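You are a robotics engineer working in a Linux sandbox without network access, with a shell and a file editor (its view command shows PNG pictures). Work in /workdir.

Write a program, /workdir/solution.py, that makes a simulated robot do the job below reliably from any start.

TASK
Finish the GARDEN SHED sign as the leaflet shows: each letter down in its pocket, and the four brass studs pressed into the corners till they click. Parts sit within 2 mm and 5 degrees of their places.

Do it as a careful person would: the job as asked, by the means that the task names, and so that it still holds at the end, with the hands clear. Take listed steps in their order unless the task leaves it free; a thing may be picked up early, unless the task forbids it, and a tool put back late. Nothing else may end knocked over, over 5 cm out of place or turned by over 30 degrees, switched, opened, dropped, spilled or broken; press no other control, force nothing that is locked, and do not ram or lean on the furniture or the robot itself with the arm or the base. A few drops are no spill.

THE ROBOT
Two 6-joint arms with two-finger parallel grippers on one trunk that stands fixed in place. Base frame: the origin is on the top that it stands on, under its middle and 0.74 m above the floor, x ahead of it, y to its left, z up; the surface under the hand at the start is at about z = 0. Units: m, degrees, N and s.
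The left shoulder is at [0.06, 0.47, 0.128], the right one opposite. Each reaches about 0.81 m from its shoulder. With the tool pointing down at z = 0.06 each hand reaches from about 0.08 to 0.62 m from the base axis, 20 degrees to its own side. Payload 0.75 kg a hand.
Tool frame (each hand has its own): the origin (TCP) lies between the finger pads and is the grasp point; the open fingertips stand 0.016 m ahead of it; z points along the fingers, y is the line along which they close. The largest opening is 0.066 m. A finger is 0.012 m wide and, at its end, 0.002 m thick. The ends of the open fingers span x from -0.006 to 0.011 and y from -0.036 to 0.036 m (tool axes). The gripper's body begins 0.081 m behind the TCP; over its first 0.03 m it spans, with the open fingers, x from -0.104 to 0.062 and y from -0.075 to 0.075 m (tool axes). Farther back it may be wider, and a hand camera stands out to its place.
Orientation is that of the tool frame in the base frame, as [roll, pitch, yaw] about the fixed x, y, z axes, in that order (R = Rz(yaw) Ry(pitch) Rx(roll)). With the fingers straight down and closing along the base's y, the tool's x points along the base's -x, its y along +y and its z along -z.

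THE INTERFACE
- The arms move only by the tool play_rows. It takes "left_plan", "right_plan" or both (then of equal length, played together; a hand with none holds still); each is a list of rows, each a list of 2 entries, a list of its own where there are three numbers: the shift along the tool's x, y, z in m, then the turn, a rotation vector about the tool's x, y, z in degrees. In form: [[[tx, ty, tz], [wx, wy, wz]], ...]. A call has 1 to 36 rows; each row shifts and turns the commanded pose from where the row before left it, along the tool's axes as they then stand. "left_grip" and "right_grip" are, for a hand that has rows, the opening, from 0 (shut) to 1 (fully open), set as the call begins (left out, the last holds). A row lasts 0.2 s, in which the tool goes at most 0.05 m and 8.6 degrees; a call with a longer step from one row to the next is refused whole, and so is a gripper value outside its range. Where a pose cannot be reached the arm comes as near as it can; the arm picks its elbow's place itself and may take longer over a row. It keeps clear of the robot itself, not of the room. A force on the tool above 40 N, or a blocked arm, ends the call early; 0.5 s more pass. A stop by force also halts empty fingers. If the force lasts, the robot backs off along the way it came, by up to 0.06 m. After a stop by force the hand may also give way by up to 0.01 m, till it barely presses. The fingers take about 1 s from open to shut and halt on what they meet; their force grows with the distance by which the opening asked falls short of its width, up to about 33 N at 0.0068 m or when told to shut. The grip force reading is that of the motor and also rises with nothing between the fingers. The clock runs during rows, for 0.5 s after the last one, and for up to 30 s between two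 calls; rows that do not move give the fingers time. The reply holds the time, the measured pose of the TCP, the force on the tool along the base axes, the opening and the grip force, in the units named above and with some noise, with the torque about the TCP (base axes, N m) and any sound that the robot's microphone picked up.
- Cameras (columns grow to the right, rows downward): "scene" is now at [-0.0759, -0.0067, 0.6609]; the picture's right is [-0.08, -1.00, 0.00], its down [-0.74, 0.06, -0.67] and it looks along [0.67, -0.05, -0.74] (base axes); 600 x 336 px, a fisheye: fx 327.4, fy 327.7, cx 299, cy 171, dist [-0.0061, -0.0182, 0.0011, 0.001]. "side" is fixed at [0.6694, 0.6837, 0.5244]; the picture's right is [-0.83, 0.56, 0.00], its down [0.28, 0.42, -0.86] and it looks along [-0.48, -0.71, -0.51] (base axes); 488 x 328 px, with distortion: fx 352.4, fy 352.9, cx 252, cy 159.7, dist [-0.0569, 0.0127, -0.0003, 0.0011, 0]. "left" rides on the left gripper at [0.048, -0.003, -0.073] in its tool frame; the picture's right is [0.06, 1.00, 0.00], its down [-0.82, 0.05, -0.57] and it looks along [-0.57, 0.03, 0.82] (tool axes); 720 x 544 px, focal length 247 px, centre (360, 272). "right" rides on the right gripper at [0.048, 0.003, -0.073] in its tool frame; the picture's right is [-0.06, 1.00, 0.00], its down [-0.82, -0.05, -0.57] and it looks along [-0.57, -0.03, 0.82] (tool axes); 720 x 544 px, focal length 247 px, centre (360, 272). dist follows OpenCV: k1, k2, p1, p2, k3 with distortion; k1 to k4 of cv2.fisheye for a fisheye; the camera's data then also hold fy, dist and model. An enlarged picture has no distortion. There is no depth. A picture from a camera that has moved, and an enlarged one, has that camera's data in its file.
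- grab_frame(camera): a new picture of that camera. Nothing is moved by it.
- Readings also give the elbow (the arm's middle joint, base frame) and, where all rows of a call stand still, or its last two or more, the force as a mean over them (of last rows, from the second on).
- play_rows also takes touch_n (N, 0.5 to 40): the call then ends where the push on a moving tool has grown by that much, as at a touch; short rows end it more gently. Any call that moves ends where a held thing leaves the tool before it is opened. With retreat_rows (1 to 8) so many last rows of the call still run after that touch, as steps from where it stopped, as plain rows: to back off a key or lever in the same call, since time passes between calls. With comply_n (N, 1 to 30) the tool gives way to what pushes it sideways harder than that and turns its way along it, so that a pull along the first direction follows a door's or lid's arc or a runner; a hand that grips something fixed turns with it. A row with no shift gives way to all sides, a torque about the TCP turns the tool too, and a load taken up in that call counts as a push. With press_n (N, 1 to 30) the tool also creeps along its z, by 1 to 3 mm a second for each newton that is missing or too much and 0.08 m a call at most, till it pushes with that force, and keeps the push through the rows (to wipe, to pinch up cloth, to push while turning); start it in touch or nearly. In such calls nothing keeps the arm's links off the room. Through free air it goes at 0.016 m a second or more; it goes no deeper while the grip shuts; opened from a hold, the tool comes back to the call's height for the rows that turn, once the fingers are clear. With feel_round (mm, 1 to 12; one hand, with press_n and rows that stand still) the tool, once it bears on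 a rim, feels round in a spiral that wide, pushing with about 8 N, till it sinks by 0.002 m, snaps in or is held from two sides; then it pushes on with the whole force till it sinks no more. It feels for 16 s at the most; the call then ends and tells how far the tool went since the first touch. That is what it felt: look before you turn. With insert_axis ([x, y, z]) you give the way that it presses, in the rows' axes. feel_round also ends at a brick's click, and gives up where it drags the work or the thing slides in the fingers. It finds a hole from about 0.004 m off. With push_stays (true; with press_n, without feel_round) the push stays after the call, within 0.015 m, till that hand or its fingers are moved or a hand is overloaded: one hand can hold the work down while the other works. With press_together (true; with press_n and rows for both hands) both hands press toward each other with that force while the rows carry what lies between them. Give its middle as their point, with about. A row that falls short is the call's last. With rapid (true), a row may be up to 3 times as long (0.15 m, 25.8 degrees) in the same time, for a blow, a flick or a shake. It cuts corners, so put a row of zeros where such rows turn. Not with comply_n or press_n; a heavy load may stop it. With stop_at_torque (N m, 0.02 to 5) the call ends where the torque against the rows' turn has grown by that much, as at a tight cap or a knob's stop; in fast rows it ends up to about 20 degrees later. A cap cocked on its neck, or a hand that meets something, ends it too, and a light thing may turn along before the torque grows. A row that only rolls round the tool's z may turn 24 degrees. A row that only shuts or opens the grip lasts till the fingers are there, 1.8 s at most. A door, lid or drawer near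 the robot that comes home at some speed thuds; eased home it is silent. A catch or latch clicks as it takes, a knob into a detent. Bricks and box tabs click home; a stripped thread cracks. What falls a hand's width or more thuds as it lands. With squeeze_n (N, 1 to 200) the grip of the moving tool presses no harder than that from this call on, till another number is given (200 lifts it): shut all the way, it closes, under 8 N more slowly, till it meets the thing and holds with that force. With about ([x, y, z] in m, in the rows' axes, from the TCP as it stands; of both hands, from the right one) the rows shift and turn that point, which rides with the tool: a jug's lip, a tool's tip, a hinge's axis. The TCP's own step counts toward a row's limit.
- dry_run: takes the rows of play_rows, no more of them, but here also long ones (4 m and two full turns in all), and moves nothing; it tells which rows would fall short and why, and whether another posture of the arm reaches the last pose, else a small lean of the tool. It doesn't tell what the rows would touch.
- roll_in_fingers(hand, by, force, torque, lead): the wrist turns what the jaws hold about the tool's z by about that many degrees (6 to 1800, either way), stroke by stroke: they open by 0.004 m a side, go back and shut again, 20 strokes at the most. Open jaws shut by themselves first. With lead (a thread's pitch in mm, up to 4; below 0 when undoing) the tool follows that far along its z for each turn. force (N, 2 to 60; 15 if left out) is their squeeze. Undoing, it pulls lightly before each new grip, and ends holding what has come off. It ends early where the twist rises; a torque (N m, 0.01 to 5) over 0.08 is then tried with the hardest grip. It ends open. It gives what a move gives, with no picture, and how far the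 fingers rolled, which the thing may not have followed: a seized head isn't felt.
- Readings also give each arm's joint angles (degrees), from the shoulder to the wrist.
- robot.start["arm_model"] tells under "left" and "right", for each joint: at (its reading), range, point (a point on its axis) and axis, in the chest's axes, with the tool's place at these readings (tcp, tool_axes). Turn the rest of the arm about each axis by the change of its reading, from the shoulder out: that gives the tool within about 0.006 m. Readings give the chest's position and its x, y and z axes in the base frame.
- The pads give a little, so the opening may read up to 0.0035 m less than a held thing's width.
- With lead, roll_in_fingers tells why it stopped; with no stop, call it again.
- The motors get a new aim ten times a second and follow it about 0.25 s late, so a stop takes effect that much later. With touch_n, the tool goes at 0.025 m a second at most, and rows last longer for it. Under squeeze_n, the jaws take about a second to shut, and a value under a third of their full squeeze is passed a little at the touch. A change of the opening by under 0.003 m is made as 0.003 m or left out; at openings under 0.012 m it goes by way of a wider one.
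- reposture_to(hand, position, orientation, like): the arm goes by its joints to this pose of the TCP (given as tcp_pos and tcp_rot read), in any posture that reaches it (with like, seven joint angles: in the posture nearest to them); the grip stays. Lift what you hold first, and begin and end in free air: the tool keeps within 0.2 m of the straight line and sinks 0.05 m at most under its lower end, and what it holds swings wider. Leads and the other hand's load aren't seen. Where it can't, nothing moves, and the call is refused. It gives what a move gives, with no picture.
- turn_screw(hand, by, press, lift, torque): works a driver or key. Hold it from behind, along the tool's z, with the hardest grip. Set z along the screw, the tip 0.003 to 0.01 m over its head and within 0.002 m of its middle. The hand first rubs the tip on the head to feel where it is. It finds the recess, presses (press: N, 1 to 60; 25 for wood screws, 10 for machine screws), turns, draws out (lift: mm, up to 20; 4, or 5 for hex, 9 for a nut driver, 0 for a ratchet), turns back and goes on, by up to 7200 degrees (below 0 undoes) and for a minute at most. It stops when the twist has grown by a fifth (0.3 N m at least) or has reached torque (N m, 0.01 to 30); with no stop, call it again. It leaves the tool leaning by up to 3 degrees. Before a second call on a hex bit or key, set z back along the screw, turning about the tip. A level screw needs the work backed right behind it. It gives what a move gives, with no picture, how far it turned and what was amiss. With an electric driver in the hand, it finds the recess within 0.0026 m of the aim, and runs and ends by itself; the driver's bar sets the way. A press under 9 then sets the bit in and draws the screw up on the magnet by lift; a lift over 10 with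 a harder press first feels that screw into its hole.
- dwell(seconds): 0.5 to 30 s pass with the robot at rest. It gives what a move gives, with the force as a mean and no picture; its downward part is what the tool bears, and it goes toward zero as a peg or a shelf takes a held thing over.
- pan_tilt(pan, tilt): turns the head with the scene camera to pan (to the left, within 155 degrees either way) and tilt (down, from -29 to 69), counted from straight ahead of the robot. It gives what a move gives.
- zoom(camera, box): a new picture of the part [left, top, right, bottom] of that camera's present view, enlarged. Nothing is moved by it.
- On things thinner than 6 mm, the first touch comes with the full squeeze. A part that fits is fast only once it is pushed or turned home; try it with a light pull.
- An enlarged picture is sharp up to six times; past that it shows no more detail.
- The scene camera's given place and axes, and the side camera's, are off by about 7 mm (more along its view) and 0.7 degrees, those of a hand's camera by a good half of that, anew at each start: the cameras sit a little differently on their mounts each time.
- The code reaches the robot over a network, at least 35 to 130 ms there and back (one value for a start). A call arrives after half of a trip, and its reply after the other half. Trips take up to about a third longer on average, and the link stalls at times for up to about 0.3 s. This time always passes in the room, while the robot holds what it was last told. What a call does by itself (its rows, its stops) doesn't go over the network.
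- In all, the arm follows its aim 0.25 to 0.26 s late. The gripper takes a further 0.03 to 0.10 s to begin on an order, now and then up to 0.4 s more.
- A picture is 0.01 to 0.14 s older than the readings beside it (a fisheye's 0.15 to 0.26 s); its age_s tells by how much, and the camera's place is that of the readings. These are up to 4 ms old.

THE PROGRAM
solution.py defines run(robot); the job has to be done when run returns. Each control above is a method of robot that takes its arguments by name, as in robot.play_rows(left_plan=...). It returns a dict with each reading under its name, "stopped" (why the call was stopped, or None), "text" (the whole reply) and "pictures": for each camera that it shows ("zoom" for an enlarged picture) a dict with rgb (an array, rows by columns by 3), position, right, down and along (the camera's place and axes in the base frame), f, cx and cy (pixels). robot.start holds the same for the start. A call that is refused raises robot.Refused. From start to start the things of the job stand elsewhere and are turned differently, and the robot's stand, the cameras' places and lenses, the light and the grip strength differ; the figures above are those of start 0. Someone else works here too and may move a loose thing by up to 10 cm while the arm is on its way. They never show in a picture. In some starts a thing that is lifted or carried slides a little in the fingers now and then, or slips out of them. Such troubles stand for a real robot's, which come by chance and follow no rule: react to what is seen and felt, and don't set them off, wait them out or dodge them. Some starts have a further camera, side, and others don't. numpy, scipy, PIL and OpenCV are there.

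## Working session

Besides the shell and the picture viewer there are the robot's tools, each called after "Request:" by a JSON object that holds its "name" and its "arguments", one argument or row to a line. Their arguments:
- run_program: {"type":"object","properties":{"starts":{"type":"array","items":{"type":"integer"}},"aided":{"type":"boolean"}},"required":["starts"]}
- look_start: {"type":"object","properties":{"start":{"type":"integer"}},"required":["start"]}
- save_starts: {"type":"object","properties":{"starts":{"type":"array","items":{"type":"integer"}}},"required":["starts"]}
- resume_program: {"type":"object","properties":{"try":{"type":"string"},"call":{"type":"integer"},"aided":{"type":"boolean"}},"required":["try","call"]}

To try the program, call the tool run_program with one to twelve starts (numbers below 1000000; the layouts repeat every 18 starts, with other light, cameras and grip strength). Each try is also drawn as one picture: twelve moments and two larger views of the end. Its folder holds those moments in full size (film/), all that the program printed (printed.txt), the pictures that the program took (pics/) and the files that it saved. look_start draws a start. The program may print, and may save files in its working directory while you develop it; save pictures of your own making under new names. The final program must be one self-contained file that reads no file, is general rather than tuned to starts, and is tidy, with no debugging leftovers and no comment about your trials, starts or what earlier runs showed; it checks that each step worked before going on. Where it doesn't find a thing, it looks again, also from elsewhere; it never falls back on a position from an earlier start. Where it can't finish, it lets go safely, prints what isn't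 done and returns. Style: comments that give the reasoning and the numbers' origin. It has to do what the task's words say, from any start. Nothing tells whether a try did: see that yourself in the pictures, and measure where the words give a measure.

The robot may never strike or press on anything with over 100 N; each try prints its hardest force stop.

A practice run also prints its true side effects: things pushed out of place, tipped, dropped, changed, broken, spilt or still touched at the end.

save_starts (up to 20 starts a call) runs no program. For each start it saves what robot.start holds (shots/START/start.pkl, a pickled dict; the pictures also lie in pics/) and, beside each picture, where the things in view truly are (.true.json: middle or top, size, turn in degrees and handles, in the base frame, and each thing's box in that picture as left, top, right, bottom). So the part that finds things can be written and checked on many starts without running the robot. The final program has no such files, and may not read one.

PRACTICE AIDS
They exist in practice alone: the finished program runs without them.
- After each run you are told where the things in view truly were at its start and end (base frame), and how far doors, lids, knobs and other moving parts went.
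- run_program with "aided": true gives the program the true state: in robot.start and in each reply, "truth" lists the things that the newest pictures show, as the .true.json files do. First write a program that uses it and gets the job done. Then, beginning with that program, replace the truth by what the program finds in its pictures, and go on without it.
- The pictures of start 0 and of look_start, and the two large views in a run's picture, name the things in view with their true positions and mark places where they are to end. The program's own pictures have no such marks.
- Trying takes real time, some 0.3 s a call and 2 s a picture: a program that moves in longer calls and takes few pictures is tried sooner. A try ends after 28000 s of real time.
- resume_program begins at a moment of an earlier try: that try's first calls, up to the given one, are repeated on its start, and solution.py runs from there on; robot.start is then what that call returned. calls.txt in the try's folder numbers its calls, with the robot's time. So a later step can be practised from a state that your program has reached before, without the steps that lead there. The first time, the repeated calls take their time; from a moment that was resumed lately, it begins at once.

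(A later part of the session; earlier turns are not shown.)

Request:
{"name": "run_program", "arguments": {
  "starts": [18,19,20,21,22,23,24,25,26],
  "aided": true
}}

```text
start 18: the program ran to its end; ended at 39 s after 34 calls; force stops 0; side effects: none; picture: runs/006_start18/film.png
truly, at the start (base frame, m): shed plaque middle [0.39, -0.055, 0.014], turned -90.0 degrees; cut g letter middle [0.398, -0.289, 0.026], turned 163.0 degrees; cut a letter middle [0.503, 0.186, 0.026], turned 51.0 degrees; cut r letter middle [0.258, 0.298, 0.026], turned -117.0 degrees; cut d letter middle [0.265, -0.276, 0.026], turned 81.0 degrees; cut e letter middle [0.344, 0.26, 0.026], turned -112.0 degrees; cut n letter middle [0.24, 0.2, 0.018], turned 166.0 degrees; cut s letter middle [0.288, -0.352, 0.026], turned -121.0 degrees; cut h letter middle [0.518, -0.387, 0.023], turned 116.0 degrees; cut e letter middle [0.294, -0.431, 0.019], turned 164.0 degrees; cut d letter middle [0.382, 0.193, 0.026], turned -92.0 degrees; brass corner stud middle [0.425, 0.126, 0.009], turned 171.0 degrees; brass corner stud middle [0.48, -0.3, 0.02], turned -90.0 degrees; brass corner stud middle [0.471, -0.229, 0.009], turned 28.0 degrees; letter board middle [0.38, 0.23, 0.009], turned -90.0 degrees; spelling board middle [0.38, -0.34, 0.009], turned -90.0 degrees
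truly, at the end (base frame, m): shed plaque middle [0.39, -0.055, 0.014], turned -90.0 degrees; cut g letter middle [0.398, -0.289, 0.026], turned 163.0 degrees; cut a letter middle [0.503, 0.186, 0.026], turned 51.0 degrees; cut r letter middle [0.258, 0.298, 0.026], turned -117.0 degrees; cut d letter middle [0.265, -0.276, 0.026], turned 81.0 degrees; cut e letter middle [0.344, 0.26, 0.026], turned -112.0 degrees; cut n letter middle [0.24, 0.2, 0.018], turned 166.0 degrees; cut s letter middle [0.288, -0.352, 0.026], turned -121.0 degrees; cut h letter middle [0.518, -0.387, 0.023], turned 116.0 degrees; cut e letter middle [0.294, -0.431, 0.019], turned 164.0 degrees; cut d letter middle [0.382, 0.193, 0.026], turned -92.0 degrees; brass corner stud middle [0.455, 0.327, 0.009], turned -179.0 degrees; brass corner stud middle [0.425, 0.126, 0.009], turned 171.0 degrees; brass corner stud middle [0.48, -0.3, 0.02], turned -90.0 degrees; brass corner stud middle [0.471, -0.229, 0.009], turned 28.0 degrees; blue t-shirt middle [0.36, -0.707, 0.011], its own corners (two of the hem, then the upper outer ends) [[0.315, -0.55, 0.009], [0.407, -0.549, 0.01], [0.46, -0.652, 0.01], [0.259, -0.652, 0.01]], the middle of its top edge [0.36, -0.524, 0.002], 29% lying open
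t 10.136476278305054
t 43.0876522064209

start 19: the program ran to its end; ended at 29 s after 28 calls; force stops 0; side effects: none; picture: runs/006_start19/film.png
truly, at the start (base frame, m): shed plaque middle [0.345, -0.057, 0.014], turned 18.0 degrees; cut g letter middle [0.386, -0.277, 0.026], turned 17.0 degrees; cut a letter middle [0.367, 0.297, 0.026], turned 10.0 degrees; cut r letter middle [0.268, 0.306, 0.026], turned -18.0 degrees; cut d letter middle [0.432, -0.34, 0.026], turned -96.0 degrees; cut e letter middle [0.418, 0.155, 0.026], turned 109.0 degrees; cut n letter middle [0.327, 0.2, 0.026], turned 115.0 degrees; cut s letter middle [0.26, -0.275, 0.026], turned 148.0 degrees; cut h letter middle [0.372, -0.405, 0.026], turned 25.0 degrees; cut e letter middle [0.3, -0.401, 0.026], turned 21.0 degrees; cut d letter middle [0.477, 0.203, 0.026], turned -2.0 degrees; brass corner stud middle [0.48, 0.27, 0.02], turned -90.0 degrees; brass corner stud middle [0.546, 0.296, 0.009], turned 56.0 degrees; brass corner stud middle [0.48, -0.3, 0.02], turned -90.0 degrees; brass corner stud middle [0.496, -0.43, 0.009], turned -122.0 degrees; letter board middle [0.38, 0.23, 0.009], turned -90.0 degrees
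truly, at the end (base frame, m): shed plaque middle [0.345, -0.057, 0.014], turned 18.0 degrees; cut g letter middle [0.386, -0.277, 0.026], turned 17.0 degrees; cut a letter middle [0.367, 0.297, 0.026], turned 10.0 degrees; cut r letter middle [0.268, 0.306, 0.026], turned -18.0 degrees; cut d letter middle [0.432, -0.34, 0.026], turned -96.0 degrees; cut e letter middle [0.418, 0.155, 0.026], turned 109.0 degrees; cut n letter middle [0.327, 0.2, 0.026], turned 115.0 degrees; cut s letter middle [0.26, -0.275, 0.026], turned 148.0 degrees; cut h letter middle [0.372, -0.405, 0.026], turned 25.0 degrees; cut e letter middle [0.3, -0.401, 0.026], turned 21.0 degrees; cut d letter middle [0.477, 0.203, 0.026], turned -2.0 degrees; brass corner stud middle [0.48, 0.27, 0.02], turned -90.0 degrees; brass corner stud middle [0.546, 0.296, 0.009], turned 56.0 degrees; brass corner stud middle [0.48, -0.3, 0.02], turned -90.0 degrees; brass corner stud middle [0.496, -0.43, 0.009], turned -122.0 degrees; blue t-shirt middle [0.36, -0.707, 0.011], its own corners (two of the hem, then the upper outer ends) [[0.314, -0.55, 0.009], [0.406, -0.55, 0.01], [0.46, -0.652, 0.01], [0.259, -0.652, 0.01]], the middle of its top edge [0.36, -0.524, 0.002], 29% lying open
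t 10.081668376922607
t 33.96477437019348

start 20: the program ran to its end; ended at 41 s after 36 calls; force stops 0; side effects: none; picture: runs/006_start20/film.png
truly, at the start (base frame, m): shed plaque middle [0.36, -0.101, 0.014], turned 5.0 degrees; cut g letter middle [0.497, -0.434, 0.017], turned 90.0 degrees; cut a letter middle [0.339, 0.294, 0.026], turned 176.0 degrees; cut r letter middle [0.269, 0.318, 0.022], turned -41.0 degrees; cut d letter middle [0.429, -0.291, 0.026], turned -148.0 degrees; cut e letter middle [0.261, 0.235, 0.026], turned -61.0 degrees; cut n letter middle [0.244, 0.143, 0.021], turned -43.0 degrees; cut s letter middle [0.285, -0.403, 0.026], turned -124.0 degrees; cut h letter middle [0.297, -0.238, 0.017], turned -67.0 degrees; cut e letter middle [0.466, -0.364, 0.026], turned 65.0 degrees; cut d letter middle [0.432, 0.23, 0.026], turned -104.0 degrees; brass corner stud middle [0.489, 0.359, 0.009], turned -172.0 degrees; brass corner stud middle [0.48, 0.19, 0.02], turned -90.0 degrees; brass corner stud middle [0.48, -0.3, 0.02], turned -90.0 degrees; brass corner stud middle [0.542, -0.263, 0.009], turned -69.0 degrees; letter board middle [0.38, 0.23, 0.009], turned -90.0 degrees
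truly, at the end (base frame, m): shed plaque middle [0.36, -0.101, 0.014], turned 5.0 degrees; cut g letter middle [0.497, -0.434, 0.017], turned 90.0 degrees; cut a letter middle [0.339, 0.294, 0.026], turned 176.0 degrees; cut r letter middle [0.269, 0.318, 0.022], turned -41.0 degrees; cut d letter middle [0.429, -0.291, 0.026], turned -148.0 degrees; cut e letter middle [0.261, 0.235, 0.026], turned -61.0 degrees; cut n letter middle [0.244, 0.143, 0.021], turned -43.0 degrees; cut s letter middle [0.285, -0.403, 0.026], turned -124.0 degrees; cut h letter middle [0.297, -0.238, 0.017], turned -67.0 degrees; cut e letter middle [0.466, -0.364, 0.026], turned 65.0 degrees; cut d letter middle [0.432, 0.23, 0.026], turned -104.0 degrees; brass corner stud middle [0.489, 0.359, 0.009], turned -172.0 degrees; brass corner stud middle [0.48, 0.19, 0.02], turned -90.0 degrees; brass corner stud middle [0.48, -0.3, 0.02], turned -90.0 degrees; brass corner stud middle [0.542, -0.263, 0.009], turned -69.0 degrees; blue t-shirt middle [0.36, -0.707, 0.011], its own corners (two of the hem, then the upper outer ends) [[0.314, -0.55, 0.009], [0.406, -0.55, 0.01], [0.46, -0.652, 0.01], [0.259, -0.652, 0.01]], the middle of its top edge [0.36, -0.524, 0.002], 29% lying open
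t 9.99139142036438
t 43.45883631706238

start 21: the program ran to its end; ended at 33 s after 30 calls; force stops 0; side effects: none; picture: runs/006_start21/film.png
truly, at the start (base frame, m): shed plaque middle [0.422, 0.004, 0.014], turned -84.0 degrees; cut g letter middle [0.343, -0.213, 0.026], turned 104.0 degrees; cut a letter middle [0.366, 0.356, 0.026], turned -135.0 degrees; cut r letter middle [0.288, 0.373, 0.02], turned -177.0 degrees; cut d letter middle [0.346, -0.315, 0.026], turned -172.0 degrees; cut e letter middle [0.299, 0.304, 0.026], turned -173.0 degrees; cut n letter middle [0.301, 0.236, 0.026], turned 91.0 degrees; cut s letter middle [0.255, -0.228, 0.026], turned -53.0 degrees; cut h letter middle [0.413, -0.234, 0.026], turned -101.0 degrees; cut e letter middle [0.283, -0.334, 0.026], turned -92.0 degrees; cut d letter middle [0.462, 0.27, 0.026], turned 133.0 degrees; brass corner stud middle [0.48, 0.32, 0.02], turned -90.0 degrees; brass corner stud middle [0.558, 0.288, 0.009], turned 89.0 degrees; brass corner stud middle [0.467, -0.173, 0.009], turned 67.0 degrees; brass corner stud middle [0.355, -0.403, 0.009], turned -95.0 degrees; letter board middle [0.38, 0.28, 0.009], turned -90.0 degrees
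truly, at the end (base frame, m): shed plaque middle [0.422, 0.004, 0.014], turned -84.0 degrees; cut g letter middle [0.343, -0.213, 0.026], turned 104.0 degrees; cut a letter middle [0.366, 0.356, 0.026], turned -135.0 degrees; cut r letter middle [0.288, 0.373, 0.02], turned -177.0 degrees; cut d letter middle [0.346, -0.315, 0.026], turned -172.0 degrees; cut e letter middle [0.299, 0.304, 0.026], turned -173.0 degrees; cut n letter middle [0.301, 0.236, 0.026], turned 91.0 degrees; cut s letter middle [0.255, -0.228, 0.026], turned -53.0 degrees; cut h letter middle [0.413, -0.234, 0.026], turned -101.0 degrees; cut e letter middle [0.283, -0.334, 0.026], turned -92.0 degrees; cut d letter middle [0.462, 0.27, 0.026], turned 133.0 degrees; brass corner stud middle [0.48, 0.32, 0.02], turned -90.0 degrees; brass corner stud middle [0.558, 0.288, 0.009], turned 89.0 degrees; brass corner stud middle [0.467, -0.173, 0.009], turned 67.0 degrees; brass corner stud middle [0.355, -0.403, 0.009], turned -95.0 degrees; blue t-shirt middle [0.36, -0.657, 0.011], its own corners (two of the hem, then the upper outer ends) [[0.315, -0.5, 0.009], [0.407, -0.499, 0.01], [0.46, -0.602, 0.01], [0.259, -0.602, 0.01]], the middle of its top edge [0.36, -0.474, 0.002], 29% lying open
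t 10.530226230621338
t 37.07491493225098

start 22: the program ran to its end; ended at 36 s after 34 calls; force stops 0; side effects: none; picture: runs/006_start22/film.png
truly, at the start (base frame, m): shed plaque middle [0.354, -0.016, 0.014], turned -169.0 degrees; cut g letter middle [0.389, -0.397, 0.017], turned -51.0 degrees; cut a letter middle [0.348, 0.343, 0.026], turned -97.0 degrees; cut r letter middle [0.266, 0.351, 0.026], turned 41.0 degrees; cut d letter middle [0.43, -0.188, 0.017], turned -99.0 degrees; cut e letter middle [0.36, 0.264, 0.026], turned -71.0 degrees; cut n letter middle [0.248, 0.282, 0.026], turned -99.0 degrees; cut s letter middle [0.273, -0.198, 0.02], turned 140.0 degrees; cut h letter middle [0.433, -0.282, 0.026], turned 5.0 degrees; cut e letter middle [0.29, -0.33, 0.026], turned -94.0 degrees; cut d letter middle [0.419, 0.309, 0.026], turned -99.0 degrees; brass corner stud middle [0.463, 0.353, 0.02], turned -85.0 degrees; brass corner stud middle [0.47, 0.274, 0.02], turned -85.0 degrees; brass corner stud middle [0.556, -0.356, 0.009], turned -124.0 degrees; brass corner stud middle [0.48, -0.33, 0.02], turned -90.0 degrees; letter board middle [0.367, 0.304, 0.009], turned -85.0 degrees
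truly, at the end (base frame, m): shed plaque middle [0.354, -0.016, 0.014], turned -169.0 degrees; cut g letter middle [0.389, -0.397, 0.017], turned -51.0 degrees; cut a letter middle [0.348, 0.343, 0.026], turned -97.0 degrees; cut r letter middle [0.266, 0.351, 0.026], turned 41.0 degrees; cut d letter middle [0.43, -0.188, 0.017], turned -99.0 degrees; cut e letter middle [0.36, 0.264, 0.026], turned -71.0 degrees; cut n letter middle [0.248, 0.282, 0.026], turned -99.0 degrees; cut s letter middle [0.273, -0.198, 0.02], turned 140.0 degrees; cut h letter middle [0.433, -0.282, 0.026], turned 5.0 degrees; cut e letter middle [0.29, -0.33, 0.026], turned -94.0 degrees; cut d letter middle [0.419, 0.309, 0.026], turned -99.0 degrees; brass corner stud middle [0.463, 0.353, 0.02], turned -85.0 degrees; brass corner stud middle [0.47, 0.274, 0.02], turned -85.0 degrees; brass corner stud middle [0.556, -0.356, 0.009], turned -124.0 degrees; brass corner stud middle [0.48, -0.33, 0.02], turned -90.0 degrees; blue t-shirt middle [0.36, -0.657, 0.011], its own corners (two of the hem, then the upper outer ends) [[0.314, -0.5, 0.009], [0.406, -0.5, 0.01], [0.46, -0.602, 0.01], [0.259, -0.602, 0.01]], the middle of its top edge [0.36, -0.474, 0.002], 29% lying open
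t 9.88404893875122
t 40.73222875595093

start 23: the program ran to its end; ended at 31 s after 28 calls; force stops 0; side effects: none; picture: runs/006_start23/film.png
truly, at the start (base frame, m): shed plaque middle [0.336, -0.068, 0.014], turned 17.0 degrees; cut g letter middle [0.363, -0.264, 0.026], turned -25.0 degrees; cut a letter middle [0.384, 0.296, 0.026], turned -30.0 degrees; cut r letter middle [0.276, 0.302, 0.026], turned 16.0 degrees; cut d letter middle [0.433, -0.284, 0.026], turned -132.0 degrees; cut e letter middle [0.368, 0.19, 0.026], turned -77.0 degrees; cut n letter middle [0.262, 0.213, 0.026], turned 148.0 degrees; cut s letter middle [0.298, -0.281, 0.026], turned 95.0 degrees; cut h letter middle [0.37, -0.38, 0.026], turned -79.0 degrees; cut e letter middle [0.273, -0.351, 0.026], turned -62.0 degrees; cut d letter middle [0.43, 0.182, 0.026], turned 6.0 degrees; brass corner stud middle [0.48, 0.267, 0.02], turned -91.0 degrees; brass corner stud middle [0.358, 0.09, 0.008], turned -132.0 degrees; brass corner stud middle [0.438, -0.478, 0.008], turned 5.0 degrees; brass corner stud middle [0.48, -0.38, 0.02], turned -90.0 degrees; letter board middle [0.379, 0.23, 0.009], turned -91.0 degrees
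truly, at the end (base frame, m): shed plaque middle [0.336, -0.068, 0.014], turned 17.0 degrees; cut g letter middle [0.363, -0.264, 0.026], turned -25.0 degrees; cut a letter middle [0.384, 0.296, 0.026], turned -30.0 degrees; cut r letter middle [0.276, 0.302, 0.026], turned 16.0 degrees; cut d letter middle [0.433, -0.284, 0.026], turned -132.0 degrees; cut e letter middle [0.368, 0.19, 0.026], turned -77.0 degrees; cut n letter middle [0.262, 0.213, 0.026], turned 148.0 degrees; cut s letter middle [0.298, -0.281, 0.026], turned 95.0 degrees; cut h letter middle [0.37, -0.38, 0.026], turned -79.0 degrees; cut e letter middle [0.273, -0.351, 0.026], turned -62.0 degrees; cut d letter middle [0.43, 0.182, 0.026], turned 6.0 degrees; brass corner stud middle [0.48, 0.267, 0.02], turned -91.0 degrees; brass corner stud middle [0.358, 0.09, 0.008], turned -132.0 degrees; brass corner stud middle [0.438, -0.478, 0.008], turned 5.0 degrees; brass corner stud middle [0.48, -0.38, 0.02], turned -90.0 degrees; blue t-shirt middle [0.36, -0.707, 0.011], its own corners (two of the hem, then the upper outer ends) [[0.314, -0.55, 0.009], [0.406, -0.55, 0.01], [0.46, -0.652, 0.01], [0.259, -0.652, 0.01]], the middle of its top edge [0.36, -0.524, 0.002], 29% lying open
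t 10.213382482528687
t 33.88346576690674

start 24: the program ran to its end; ended at 40 s after 32 calls; force stops 0; side effects: none; picture: runs/006_start24/film.png
truly, at the start (base frame, m): shed plaque middle [0.41, -0.06, 0.014], turned -90.0 degrees; cut g letter middle [0.367, -0.272, 0.026], turned -150.0 degrees; cut a letter middle [0.428, 0.263, 0.026], turned 21.0 degrees; cut r letter middle [0.237, 0.3, 0.018], turned 161.0 degrees; cut d letter middle [0.444, -0.418, 0.026], turned -171.0 degrees; cut e letter middle [0.372, 0.157, 0.026], turned -129.0 degrees; cut n letter middle [0.367, 0.266, 0.026], turned 91.0 degrees; cut s letter middle [0.272, -0.26, 0.026], turned -17.0 degrees; cut h letter middle [0.381, -0.379, 0.026], turned -81.0 degrees; cut e letter middle [0.295, -0.425, 0.022], turned 17.0 degrees; cut d letter middle [0.507, 0.231, 0.026], turned -91.0 degrees; brass corner stud middle [0.456, 0.342, 0.009], turned -101.0 degrees; brass corner stud middle [0.472, 0.118, 0.009], turned 46.0 degrees; brass corner stud middle [0.493, -0.303, 0.02], turned -92.0 degrees; brass corner stud middle [0.433, -0.251, 0.008], turned -78.0 degrees; letter board middle [0.38, 0.23, 0.009], turned -90.0 degrees
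truly, at the end (base frame, m): shed plaque middle [0.41, -0.06, 0.014], turned -90.0 degrees; cut g letter middle [0.367, -0.272, 0.026], turned -150.0 degrees; cut a letter middle [0.428, 0.263, 0.026], turned 21.0 degrees; cut r letter middle [0.237, 0.3, 0.018], turned 161.0 degrees; cut d letter middle [0.444, -0.418, 0.026], turned -171.0 degrees; cut e letter middle [0.372, 0.157, 0.026], turned -129.0 degrees; cut n letter middle [0.367, 0.266, 0.026], turned 91.0 degrees; cut s letter middle [0.272, -0.26, 0.026], turned -17.0 degrees; cut h letter middle [0.381, -0.379, 0.026], turned -81.0 degrees; cut e letter middle [0.295, -0.425, 0.022], turned 17.0 degrees; cut d letter middle [0.507, 0.231, 0.026], turned -91.0 degrees; brass corner stud middle [0.456, 0.342, 0.009], turned -101.0 degrees; brass corner stud middle [0.472, 0.118, 0.009], turned 46.0 degrees; brass corner stud middle [0.493, -0.303, 0.02], turned -92.0 degrees; brass corner stud middle [0.433, -0.251, 0.008], turned -78.0 degrees; blue t-shirt middle [0.36, -0.707, 0.011], its own corners (two of the hem, then the upper outer ends) [[0.314, -0.55, 0.009], [0.406, -0.55, 0.01], [0.46, -0.652, 0.01], [0.259, -0.652, 0.01]], the middle of its top edge [0.36, -0.524, 0.002], 29% lying open
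t 11.237876653671265
t 40.69347596168518

start 25: the program ran to its end; ended at 38 s after 36 calls; force stops 0; side effects: none; picture: runs/006_start25/film.png
truly, at the start (base frame, m): shed plaque middle [0.346, -0.069, 0.014], turned 177.0 degrees; cut g letter middle [0.384, -0.246, 0.019], turned 1.0 degrees; cut a letter middle [0.403, 0.227, 0.026], turned -130.0 degrees; cut r letter middle [0.237, 0.241, 0.02], turned -90.0 degrees; cut d letter middle [0.449, -0.294, 0.026], turned 49.0 degrees; cut e letter middle [0.369, 0.157, 0.026], turned -165.0 degrees; cut n letter middle [0.288, 0.141, 0.022], turned 19.0 degrees; cut s letter middle [0.299, -0.275, 0.026], turned 78.0 degrees; cut h letter middle [0.534, -0.258, 0.017], turned 1.0 degrees; cut e letter middle [0.409, -0.393, 0.026], turned -71.0 degrees; cut d letter middle [0.432, 0.158, 0.026], turned 152.0 degrees; brass corner stud middle [0.464, 0.32, 0.009], turned -29.0 degrees; brass corner stud middle [0.519, 0.146, 0.009], turned 73.0 degrees; brass corner stud middle [0.544, -0.359, 0.009], turned -110.0 degrees; brass corner stud middle [0.48, -0.38, 0.02], turned -90.0 degrees; letter board middle [0.38, 0.23, 0.009], turned -90.0 degrees
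truly, at the end (base frame, m): shed plaque middle [0.346, -0.069, 0.014], turned 177.0 degrees; cut g letter middle [0.384, -0.246, 0.019], turned 1.0 degrees; cut a letter middle [0.403, 0.227, 0.026], turned -130.0 degrees; cut r letter middle [0.237, 0.241, 0.02], turned -90.0 degrees; cut d letter middle [0.449, -0.294, 0.026], turned 49.0 degrees; cut e letter middle [0.369, 0.157, 0.026], turned -165.0 degrees; cut n letter middle [0.288, 0.141, 0.022], turned 19.0 degrees; cut s letter middle [0.299, -0.275, 0.026], turned 78.0 degrees; cut h letter middle [0.534, -0.258, 0.017], turned 1.0 degrees; cut e letter middle [0.409, -0.393, 0.026], turned -71.0 degrees; cut d letter middle [0.432, 0.158, 0.026], turned 152.0 degrees; brass corner stud middle [0.464, 0.32, 0.009], turned -29.0 degrees; brass corner stud middle [0.519, 0.146, 0.009], turned 73.0 degrees; brass corner stud middle [0.544, -0.359, 0.009], turned -110.0 degrees; brass corner stud middle [0.48, -0.38, 0.02], turned -90.0 degrees; blue t-shirt middle [0.36, -0.707, 0.011], its own corners (two of the hem, then the upper outer ends) [[0.315, -0.55, 0.009], [0.407, -0.549, 0.01], [0.46, -0.652, 0.01], [0.259, -0.652, 0.01]], the middle of its top edge [0.36, -0.524, 0.002], 29% lying open
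t 9.407683610916138
t 39.34387683868408

start 26: the program ran to its end; ended at 37 s after 34 calls; force stops 0; side effects: none; picture: runs/006_start26/film.png
truly, at the start (base frame, m): shed plaque middle [0.361, 0.026, 0.014], turned 6.0 degrees; cut g letter middle [0.274, -0.222, 0.026], turned 17.0 degrees; cut a letter middle [0.365, 0.314, 0.026], turned -155.0 degrees; cut r letter middle [0.518, 0.25, 0.018], turned 117.0 degrees; cut d letter middle [0.348, -0.244, 0.026], turned -73.0 degrees; cut e letter middle [0.48, 0.429, 0.019], turned -172.0 degrees; cut n letter middle [0.278, 0.304, 0.026], turned -40.0 degrees; cut s letter middle [0.266, -0.146, 0.017], turned 90.0 degrees; cut h letter middle [0.42, -0.306, 0.026], turned 19.0 degrees; cut e letter middle [0.338, -0.314, 0.026], turned 162.0 degrees; cut d letter middle [0.256, 0.382, 0.026], turned 73.0 degrees; brass corner stud middle [0.415, 0.246, 0.009], turned -97.0 degrees; brass corner stud middle [0.325, 0.247, 0.009], turned 98.0 degrees; brass corner stud middle [0.48, -0.2, 0.02], turned -90.0 degrees; brass corner stud middle [0.549, -0.209, 0.009], turned 116.0 degrees; letter board middle [0.38, 0.335, 0.009], turned -90.0 degrees
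truly, at the end (base frame, m): shed plaque middle [0.361, 0.026, 0.014], turned 6.0 degrees; cut g letter middle [0.274, -0.222, 0.026], turned 17.0 degrees; cut a letter middle [0.365, 0.314, 0.026], turned -155.0 degrees; cut r letter middle [0.518, 0.25, 0.018], turned 117.0 degrees; cut d letter middle [0.348, -0.244, 0.026], turned -73.0 degrees; cut e letter middle [0.48, 0.429, 0.019], turned -172.0 degrees; cut n letter middle [0.278, 0.304, 0.026], turned -40.0 degrees; cut s letter middle [0.266, -0.146, 0.017], turned 90.0 degrees; cut h letter middle [0.42, -0.306, 0.026], turned 19.0 degrees; cut e letter middle [0.338, -0.314, 0.026], turned 162.0 degrees; cut d letter middle [0.256, 0.382, 0.026], turned 73.0 degrees; brass corner stud middle [0.415, 0.246, 0.009], turned -97.0 degrees; brass corner stud middle [0.325, 0.247, 0.009], turned 98.0 degrees; brass corner stud middle [0.48, -0.2, 0.02], turned -90.0 degrees; brass corner stud middle [0.549, -0.209, 0.009], turned 116.0 degrees; blue t-shirt middle [0.36, -0.607, 0.011], its own corners (two of the hem, then the upper outer ends) [[0.314, -0.45, 0.009], [0.406, -0.45, 0.01], [0.46, -0.552, 0.01], [0.259, -0.552, 0.01]], the middle of its top edge [0.36, -0.424, 0.002], 29% lying open
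t 10.071023225784302
t 39.89228439331055
```

```bash
cd /workdir; ls -la --time-style=full-iso runs/*/solution.py runs/*/log.pkl | tail -20; df -h /workdir; du -sh runs
```

```text
-rw-r--r-- 1 agent agent 38871539 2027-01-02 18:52:32.424606674 +0000 runs/005_start0/log.pkl
-rw-r--r-- 1 agent agent     5507 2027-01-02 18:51:20.632607396 +0000 runs/005_start0/solution.py
-rw-r--r-- 1 agent agent 20274403 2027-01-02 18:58:28.256619680 +0000 runs/006_start18/log.pkl
-rw-r--r-- 1 agent agent     5630 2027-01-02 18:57:44.120618067 +0000 runs/006_start18/solution.py
-rw-r--r-- 1 agent agent 16735496 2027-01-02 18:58:19.188619348 +0000 runs/006_start19/log.pkl
-rw-r--r-- 1 agent agent     5630 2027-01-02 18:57:43.714462783 +0000 runs/006_start19/solution.py
-rw-r--r-- 1 agent agent 21453986 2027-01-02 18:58:44.560620276 +0000 runs/006_start20/log.pkl
-rw-r--r-- 1 agent agent     5630 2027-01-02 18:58:00.346452021 +0000 runs/006_start20/solution.py
-rw-r--r-- 1 agent agent 17915059 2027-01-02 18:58:22.276619461 +0000 runs/006_start21/log.pkl
-rw-r--r-- 1 agent agent     5630 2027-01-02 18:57:44.245962121 +0000 runs/006_start21/solution.py
-rw-r--r-- 1 agent agent 20274394 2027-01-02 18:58:25.952619595 +0000 runs/006_start22/log.pkl
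-rw-r--r-- 1 agent agent     5630 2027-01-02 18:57:43.870382253 +0000 runs/006_start22/solution.py
-rw-r--r-- 1 agent agent 16735482 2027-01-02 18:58:34.568619910 +0000 runs/006_start23/log.pkl
-rw-r--r-- 1 agent agent     5630 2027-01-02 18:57:59.974025044 +0000 runs/006_start23/solution.py
-rw-r--r-- 1 agent agent 19096077 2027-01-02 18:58:41.152620151 +0000 runs/006_start24/log.pkl
-rw-r--r-- 1 agent agent     5630 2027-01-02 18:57:59.677691591 +0000 runs/006_start24/solution.py
-rw-r--r-- 1 agent agent 21454019 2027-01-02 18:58:55.608620679 +0000 runs/006_start25/log.pkl
-rw-r--r-- 1 agent agent     5630 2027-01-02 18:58:15.536401506 +0000 runs/006_start25/solution.py
-rw-r--r-- 1 agent agent 20274354 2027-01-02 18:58:41.568620166 +0000 runs/006_start26/log.pkl
-rw-r--r-- 1 agent agent     5630 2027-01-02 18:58:00.914234878 +0000 runs/006_start26/solution.py
Filesystem      Size  Used Avail Use% Mounted on
/dev/vda        252G  1.9G   80G   3% /
439M	runs
```

```bash
cd /workdir && ls && ls tools runs && cat tools/xlib.py && cat solution.py | tail -80
```

```text
pics
runs
shots
solution.py
start0
tools
v
runs:
002_start0
003_start0
004_start1
005_start0
006_start18
006_start19
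006_start20
006_start21
006_start22
006_start23
006_start24
006_start25
006_start26

tools:
a1.py
a2.py
a3.py
a4.py
a5.py
truth.py
xlib.py
import numpy as np, cv2, pickle, os, time
from scipy.spatial.transform import Rotation as Rot
np.set_printoptions(precision=4,suppress=True,linewidth=200)
D=np.diag([-1.,1,-1])
def Rz(a): return Rot.from_euler('z',a,degrees=True).as_matrix()
def Ry(a): return Rot.from_euler('y',a,degrees=True).as_matrix()
def Rx(a): return Rot.from_euler('x',a,degrees=True).as_matrix()
def pose(r,h):
    return np.array(r[h+'_tcp_pos']), Rot.from_euler('xyz',r[h+'_tcp_rot'],degrees=True).as_matrix()
def rows(p0,R0,p1,R1,step=0.03,ang=8):
    rv=Rot.from_matrix(R0.T@R1).as_rotvec()
    n=int(max(1,np.ceil(np.linalg.norm(p1-p0)/step),np.ceil(np.degrees(np.linalg.norm(rv))/ang)))
    out=[];R=R0
    for i in range(n):
        out.append([list(map(float,R.T@(p1-p0)/n)),list(map(float,np.degrees(rv/n)))])
        R=R@Rot.from_rotvec(rv/n).as_matrix()
    return out
class X:
    def __init__(s,robot):
        s.robot=robot; s.r=robot.start; s.log=[]
    def go(s,h,p,R=D,grip=None,**kw):
        p0,R0=pose(s.r,h)
        a={h+'_plan':rows(p0,R0,np.array(p,float),R)}
        if grip is not None: a[h+'_grip']=grip
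        s.r=s.robot.play_rows(**a,**kw)
        for l in s.r['text'].split('\n'):
            if 'reach' in l or 'stop' in l: print(l)
        return s.r
    def pic(s,cam,box=None,tag=''):
        r=s.robot.zoom(camera=cam,box=box) if box else s.robot.grab_frame(camera=cam)
        p=r['pictures']['zoom' if box else cam]
        s.log.append(dict(tag=tag,cam=cam,pic=p,truth=r.get('truth'),read={k:v for k,v in s.r.items() if k not in('pictures','truth')}))
        return p
    def save(s):
        pickle.dump(s.log,open('log.pkl','wb'))
SH={'left':np.array([0.06,0.47,0.128]),'right':np.array([0.06,-0.47,0.128])}
def rot(ax,a):
    return Rot.from_rotvec(np.array(ax,float)*a).as_matrix()
class Kin:
    def __init__(s,model,chest):
        k=[0,1,3,4,5,6]
        s.at=np.radians(np.array(model['at'])[k]); s.pt=np.array(model['point'])[k]+chest
        s.ax=np.array(model['axis'])[k]; s.ax/=np.linalg.norm(s.ax,axis=1)[:,None]
        s.tcp=np.array(model['tcp'])+chest; s.R=Rot.from_matrix(np.array(model['tool_axes']).T).as_matrix()
    def fk(s,q,jac=False):
        R=np.eye(3);t=np.zeros(3);A=[];P=[]
        for i in range(6):
            a=R@s.ax[i];p=R@s.pt[i]+t;A.append(a);P.append(p)
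            Q=rot(a,q[i]-s.at[i]);R=Q@R;t=Q@(t-p)+p
        p=R@s.tcp+t
        if jac: return p,R@s.R,np.array([np.r_[np.cross(a,p-o),a] for a,o in zip(A,P)]).T
        return p,R@s.R
    def ik(s,p,R,q):
        q=q.copy()
        for i in range(30):
            p0,R0,J=s.fk(q,True)
            e=np.r_[p-p0,Rot.from_matrix(R@R0.T).as_rotvec()]
            if np.abs(e).max()<1e-7:break
            q+=np.linalg.solve(J,e)
        return q
class X2(X):
    def __init__(s,robot):
        X.__init__(s,robot)
        s.cmd={h:pose(s.r,h) for h in('left','right')}
    def go(s,h,p,R=D,grip=None,hold=0,**kw):
        p0,R0=s.cmd[h];p=np.array(p,float)
        rr=rows(p0,R0,p,R)+[[[0,0,0],[0,0,0]]]*hold
        a={h+'_plan':rr}
        if grip is not None: a[h+'_grip']=grip
        s.r=s.robot.play_rows(**a,**kw)
        s.cmd[h]=(p,R)
        for l in s.r['text'].split('\n'):
            if 'reach' in l or 'stop' in l: print('!!',p,l)
        return s.r
    def box(s,h,P,half):
        p,R=pose(s.r,h);c=s.robot.start['pictures'][h];p0,R0=pose(s.robot.start,h)
        M=np.array([c['right'],c['down'],c['along']])@R0@R.T; o=p+R@R0.T@(c['position']-p0)
        v=M@(np.array(P)-o);u=c['f']*v[:2]/v[2]+[c['cx'],c['cy']];w=c['f']*half/v[2]
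        return [float(max(0,u[0]-w*1.32)),float(max(0,u[1]-w)),float(min(720,u[0]+w*1.32)),float(min(544,u[1]+w))]
class Kin:
    def __init__(s,model,chest):
        k=[0,1,3,4,5,6]
        s.at=np.radians(np.array(model['at'])[k]); s.pt=np.array(model['point'])[k]+chest
        s.ax=np.array(model['axis'])[k]; s.ax/=np.linalg.norm(s.ax,axis=1)[:,None]
        s.tcp=np.array(model['tcp'])+chest; s.R=Rot.from_matrix(np.array(model['tool_axes']).T).as_matrix()
    def fk(s,q,jac=False):
        R=np.eye(3);t=np.zeros(3);A=[];P=[]
        for i in range(6):
            a=R@s.ax[i];p=R@s.pt[i]+t;A.append(a);P.append(p)
            Q=rot(a,q[i]-s.at[i]);R=Q@R;t=Q@(t-p)+p
        p=R@s.tcp+t
        if jac: return p,R@s.R,np.array([np.r_[np.cross(a,p-o),a] for a,o in zip(A,P)]).T
        return p,R@s.R
    def ik(s,p,R,q):
        q=q.copy()
        for i in range(30):
            p0,R0,J=s.fk(q,True)
            e=np.r_[p-p0,Rot.from_matrix(R@R0.T).as_rotvec()]
            if np.abs(e).max()<1e-7:break
            q+=np.linalg.solve(J,e)
        return q
class X2(X):
    def __init__(s,robot):
        X.__init__(s,robot)
        s.cmd={h:pose(s.r,h) for h in('left','right')}
    def go(s,h,p,R=D,grip=None,hold=0,**kw):
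        p0,R0=s.cmd[h];p=np.array(p,float)
        rr=rows(p0,R0,p,R)+[[[0,0,0],[0,0,0]]]*hold
        a={h+'_plan':rr}
        if grip is not None: a[h+'_grip']=grip
        s.r=s.robot.play_rows(**a,**kw)
        s.cmd[h]=(p,R)
        for l in s.r['text'].split('\n'):
            if 'reach' in l or 'stop' in l: print('!!',p,l)
        return s.r
    def box(s,h,P,half):
        p,R=pose(s.r,h);c=s.robot.start['pictures'][h];p0,R0=pose(s.robot.start,h)
        M=np.array([c['right'],c['down'],c['along']])@R0@R.T; o=p+R@R0.T@(c['position']-p0)
        v=M@(np.array(P)-o);u=c['f']*v[:2]/v[2]+[c['cx'],c['cy']];w=c['f']*half/v[2]
        return [float(max(0,u[0]-w*1.32)),float(max(0,u[1]-w)),float(min(720,u[0]+w*1.32)),float(min(544,u[1]+w))]
def fish(c,P):
    v=np.array([c['right'],c['down'],c['along']])@(np.array(P)-c['position']);r=np.hypot(*v[:2]);th=np.arctan2(r,v[2]);k=c['dist']
    return np.array([c['cx'],c['cy']])+c['f']*th*(1+k[0]*th**2+k[1]*th**4)*v[:2]/r
def aim(h,P,dist,az,tilt):
    # tool pose whose camera sees P 14 degrees off the tool axis
    R=Rz(az)@Ry(-tilt)@D
    v=np.array([-np.sin(np.radians(14)),0,np.cos(np.radians(14))])
    return np.array(P)-R@(v*dist+[0.048,0,-0.073]),R
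def run(robot):
    x=X2(robot);t=time.time()
    for h,s in(('left',1),('right',-1)):
        x.go(h,[0.25,s*0.52,0.25])
    robot.pan_tilt(pan=0,tilt=56)
    c=x.pic('scene',tag='scene')
    for P,half in (([0.35,0,0],150),([0.36,0.27,0],85),([0.35,-0.03,0],85),([0.36,-0.31,0],85)):
        u=fish(c,P);x.pic('scene',[u[0]-half,max(0,u[1]-half),u[0]+half,min(336,u[1]+half)],tag='scene')
    print('t',time.time()-t)
    for h,s in(('left',1),('right',-1)):
        x.pic(h,[240,150,480,331],tag='fing')
    T=[]
    for l in x.log:
        tr=l['truth']
        for th in (tr['things'] if isinstance(tr,dict) else tr):
            th={k:v for k,v in th.items() if k!='box'}
            if th not in T:T.append(th)
    pickle.dump(T,open('truth.pkl','wb'))
    pl=[th for th in T if 'plaque' in th['name']][0]['centre']
    for h,s in(('left',1),('right',-1)):
        todo=[th for th in T if ('stud' in th['name'] or 'cut' in th['name'] and th['tilt']>0) and s*(th['centre'][1]-pl[1])>0]
        for P in ([0.3,s*0.3,0.02],[0.45,s*0.3,0.02]):
            az=np.degrees(np.arctan2(P[1]-s*0.47,P[0]-0.06))
            x.go(h,*aim(h,P,0.27,0,0),hold=1);x.pic(h,tag='board')
        for th in todo:
            P=th['centre'];az=np.degrees(np.arctan2(P[1]-s*0.47,P[0]-0.06))
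            x.go(h,*aim(h,P,0.19,az,15 if np.hypot(P[1]-s*0.47,P[0]-0.06)>0.45 else 0),hold=1)
            x.pic(h,x.box(h,P,0.05),tag=th)
        x.go(h,[0.25,s*0.52,0.25])
    x.save()
    print('t',time.time()-t)
```

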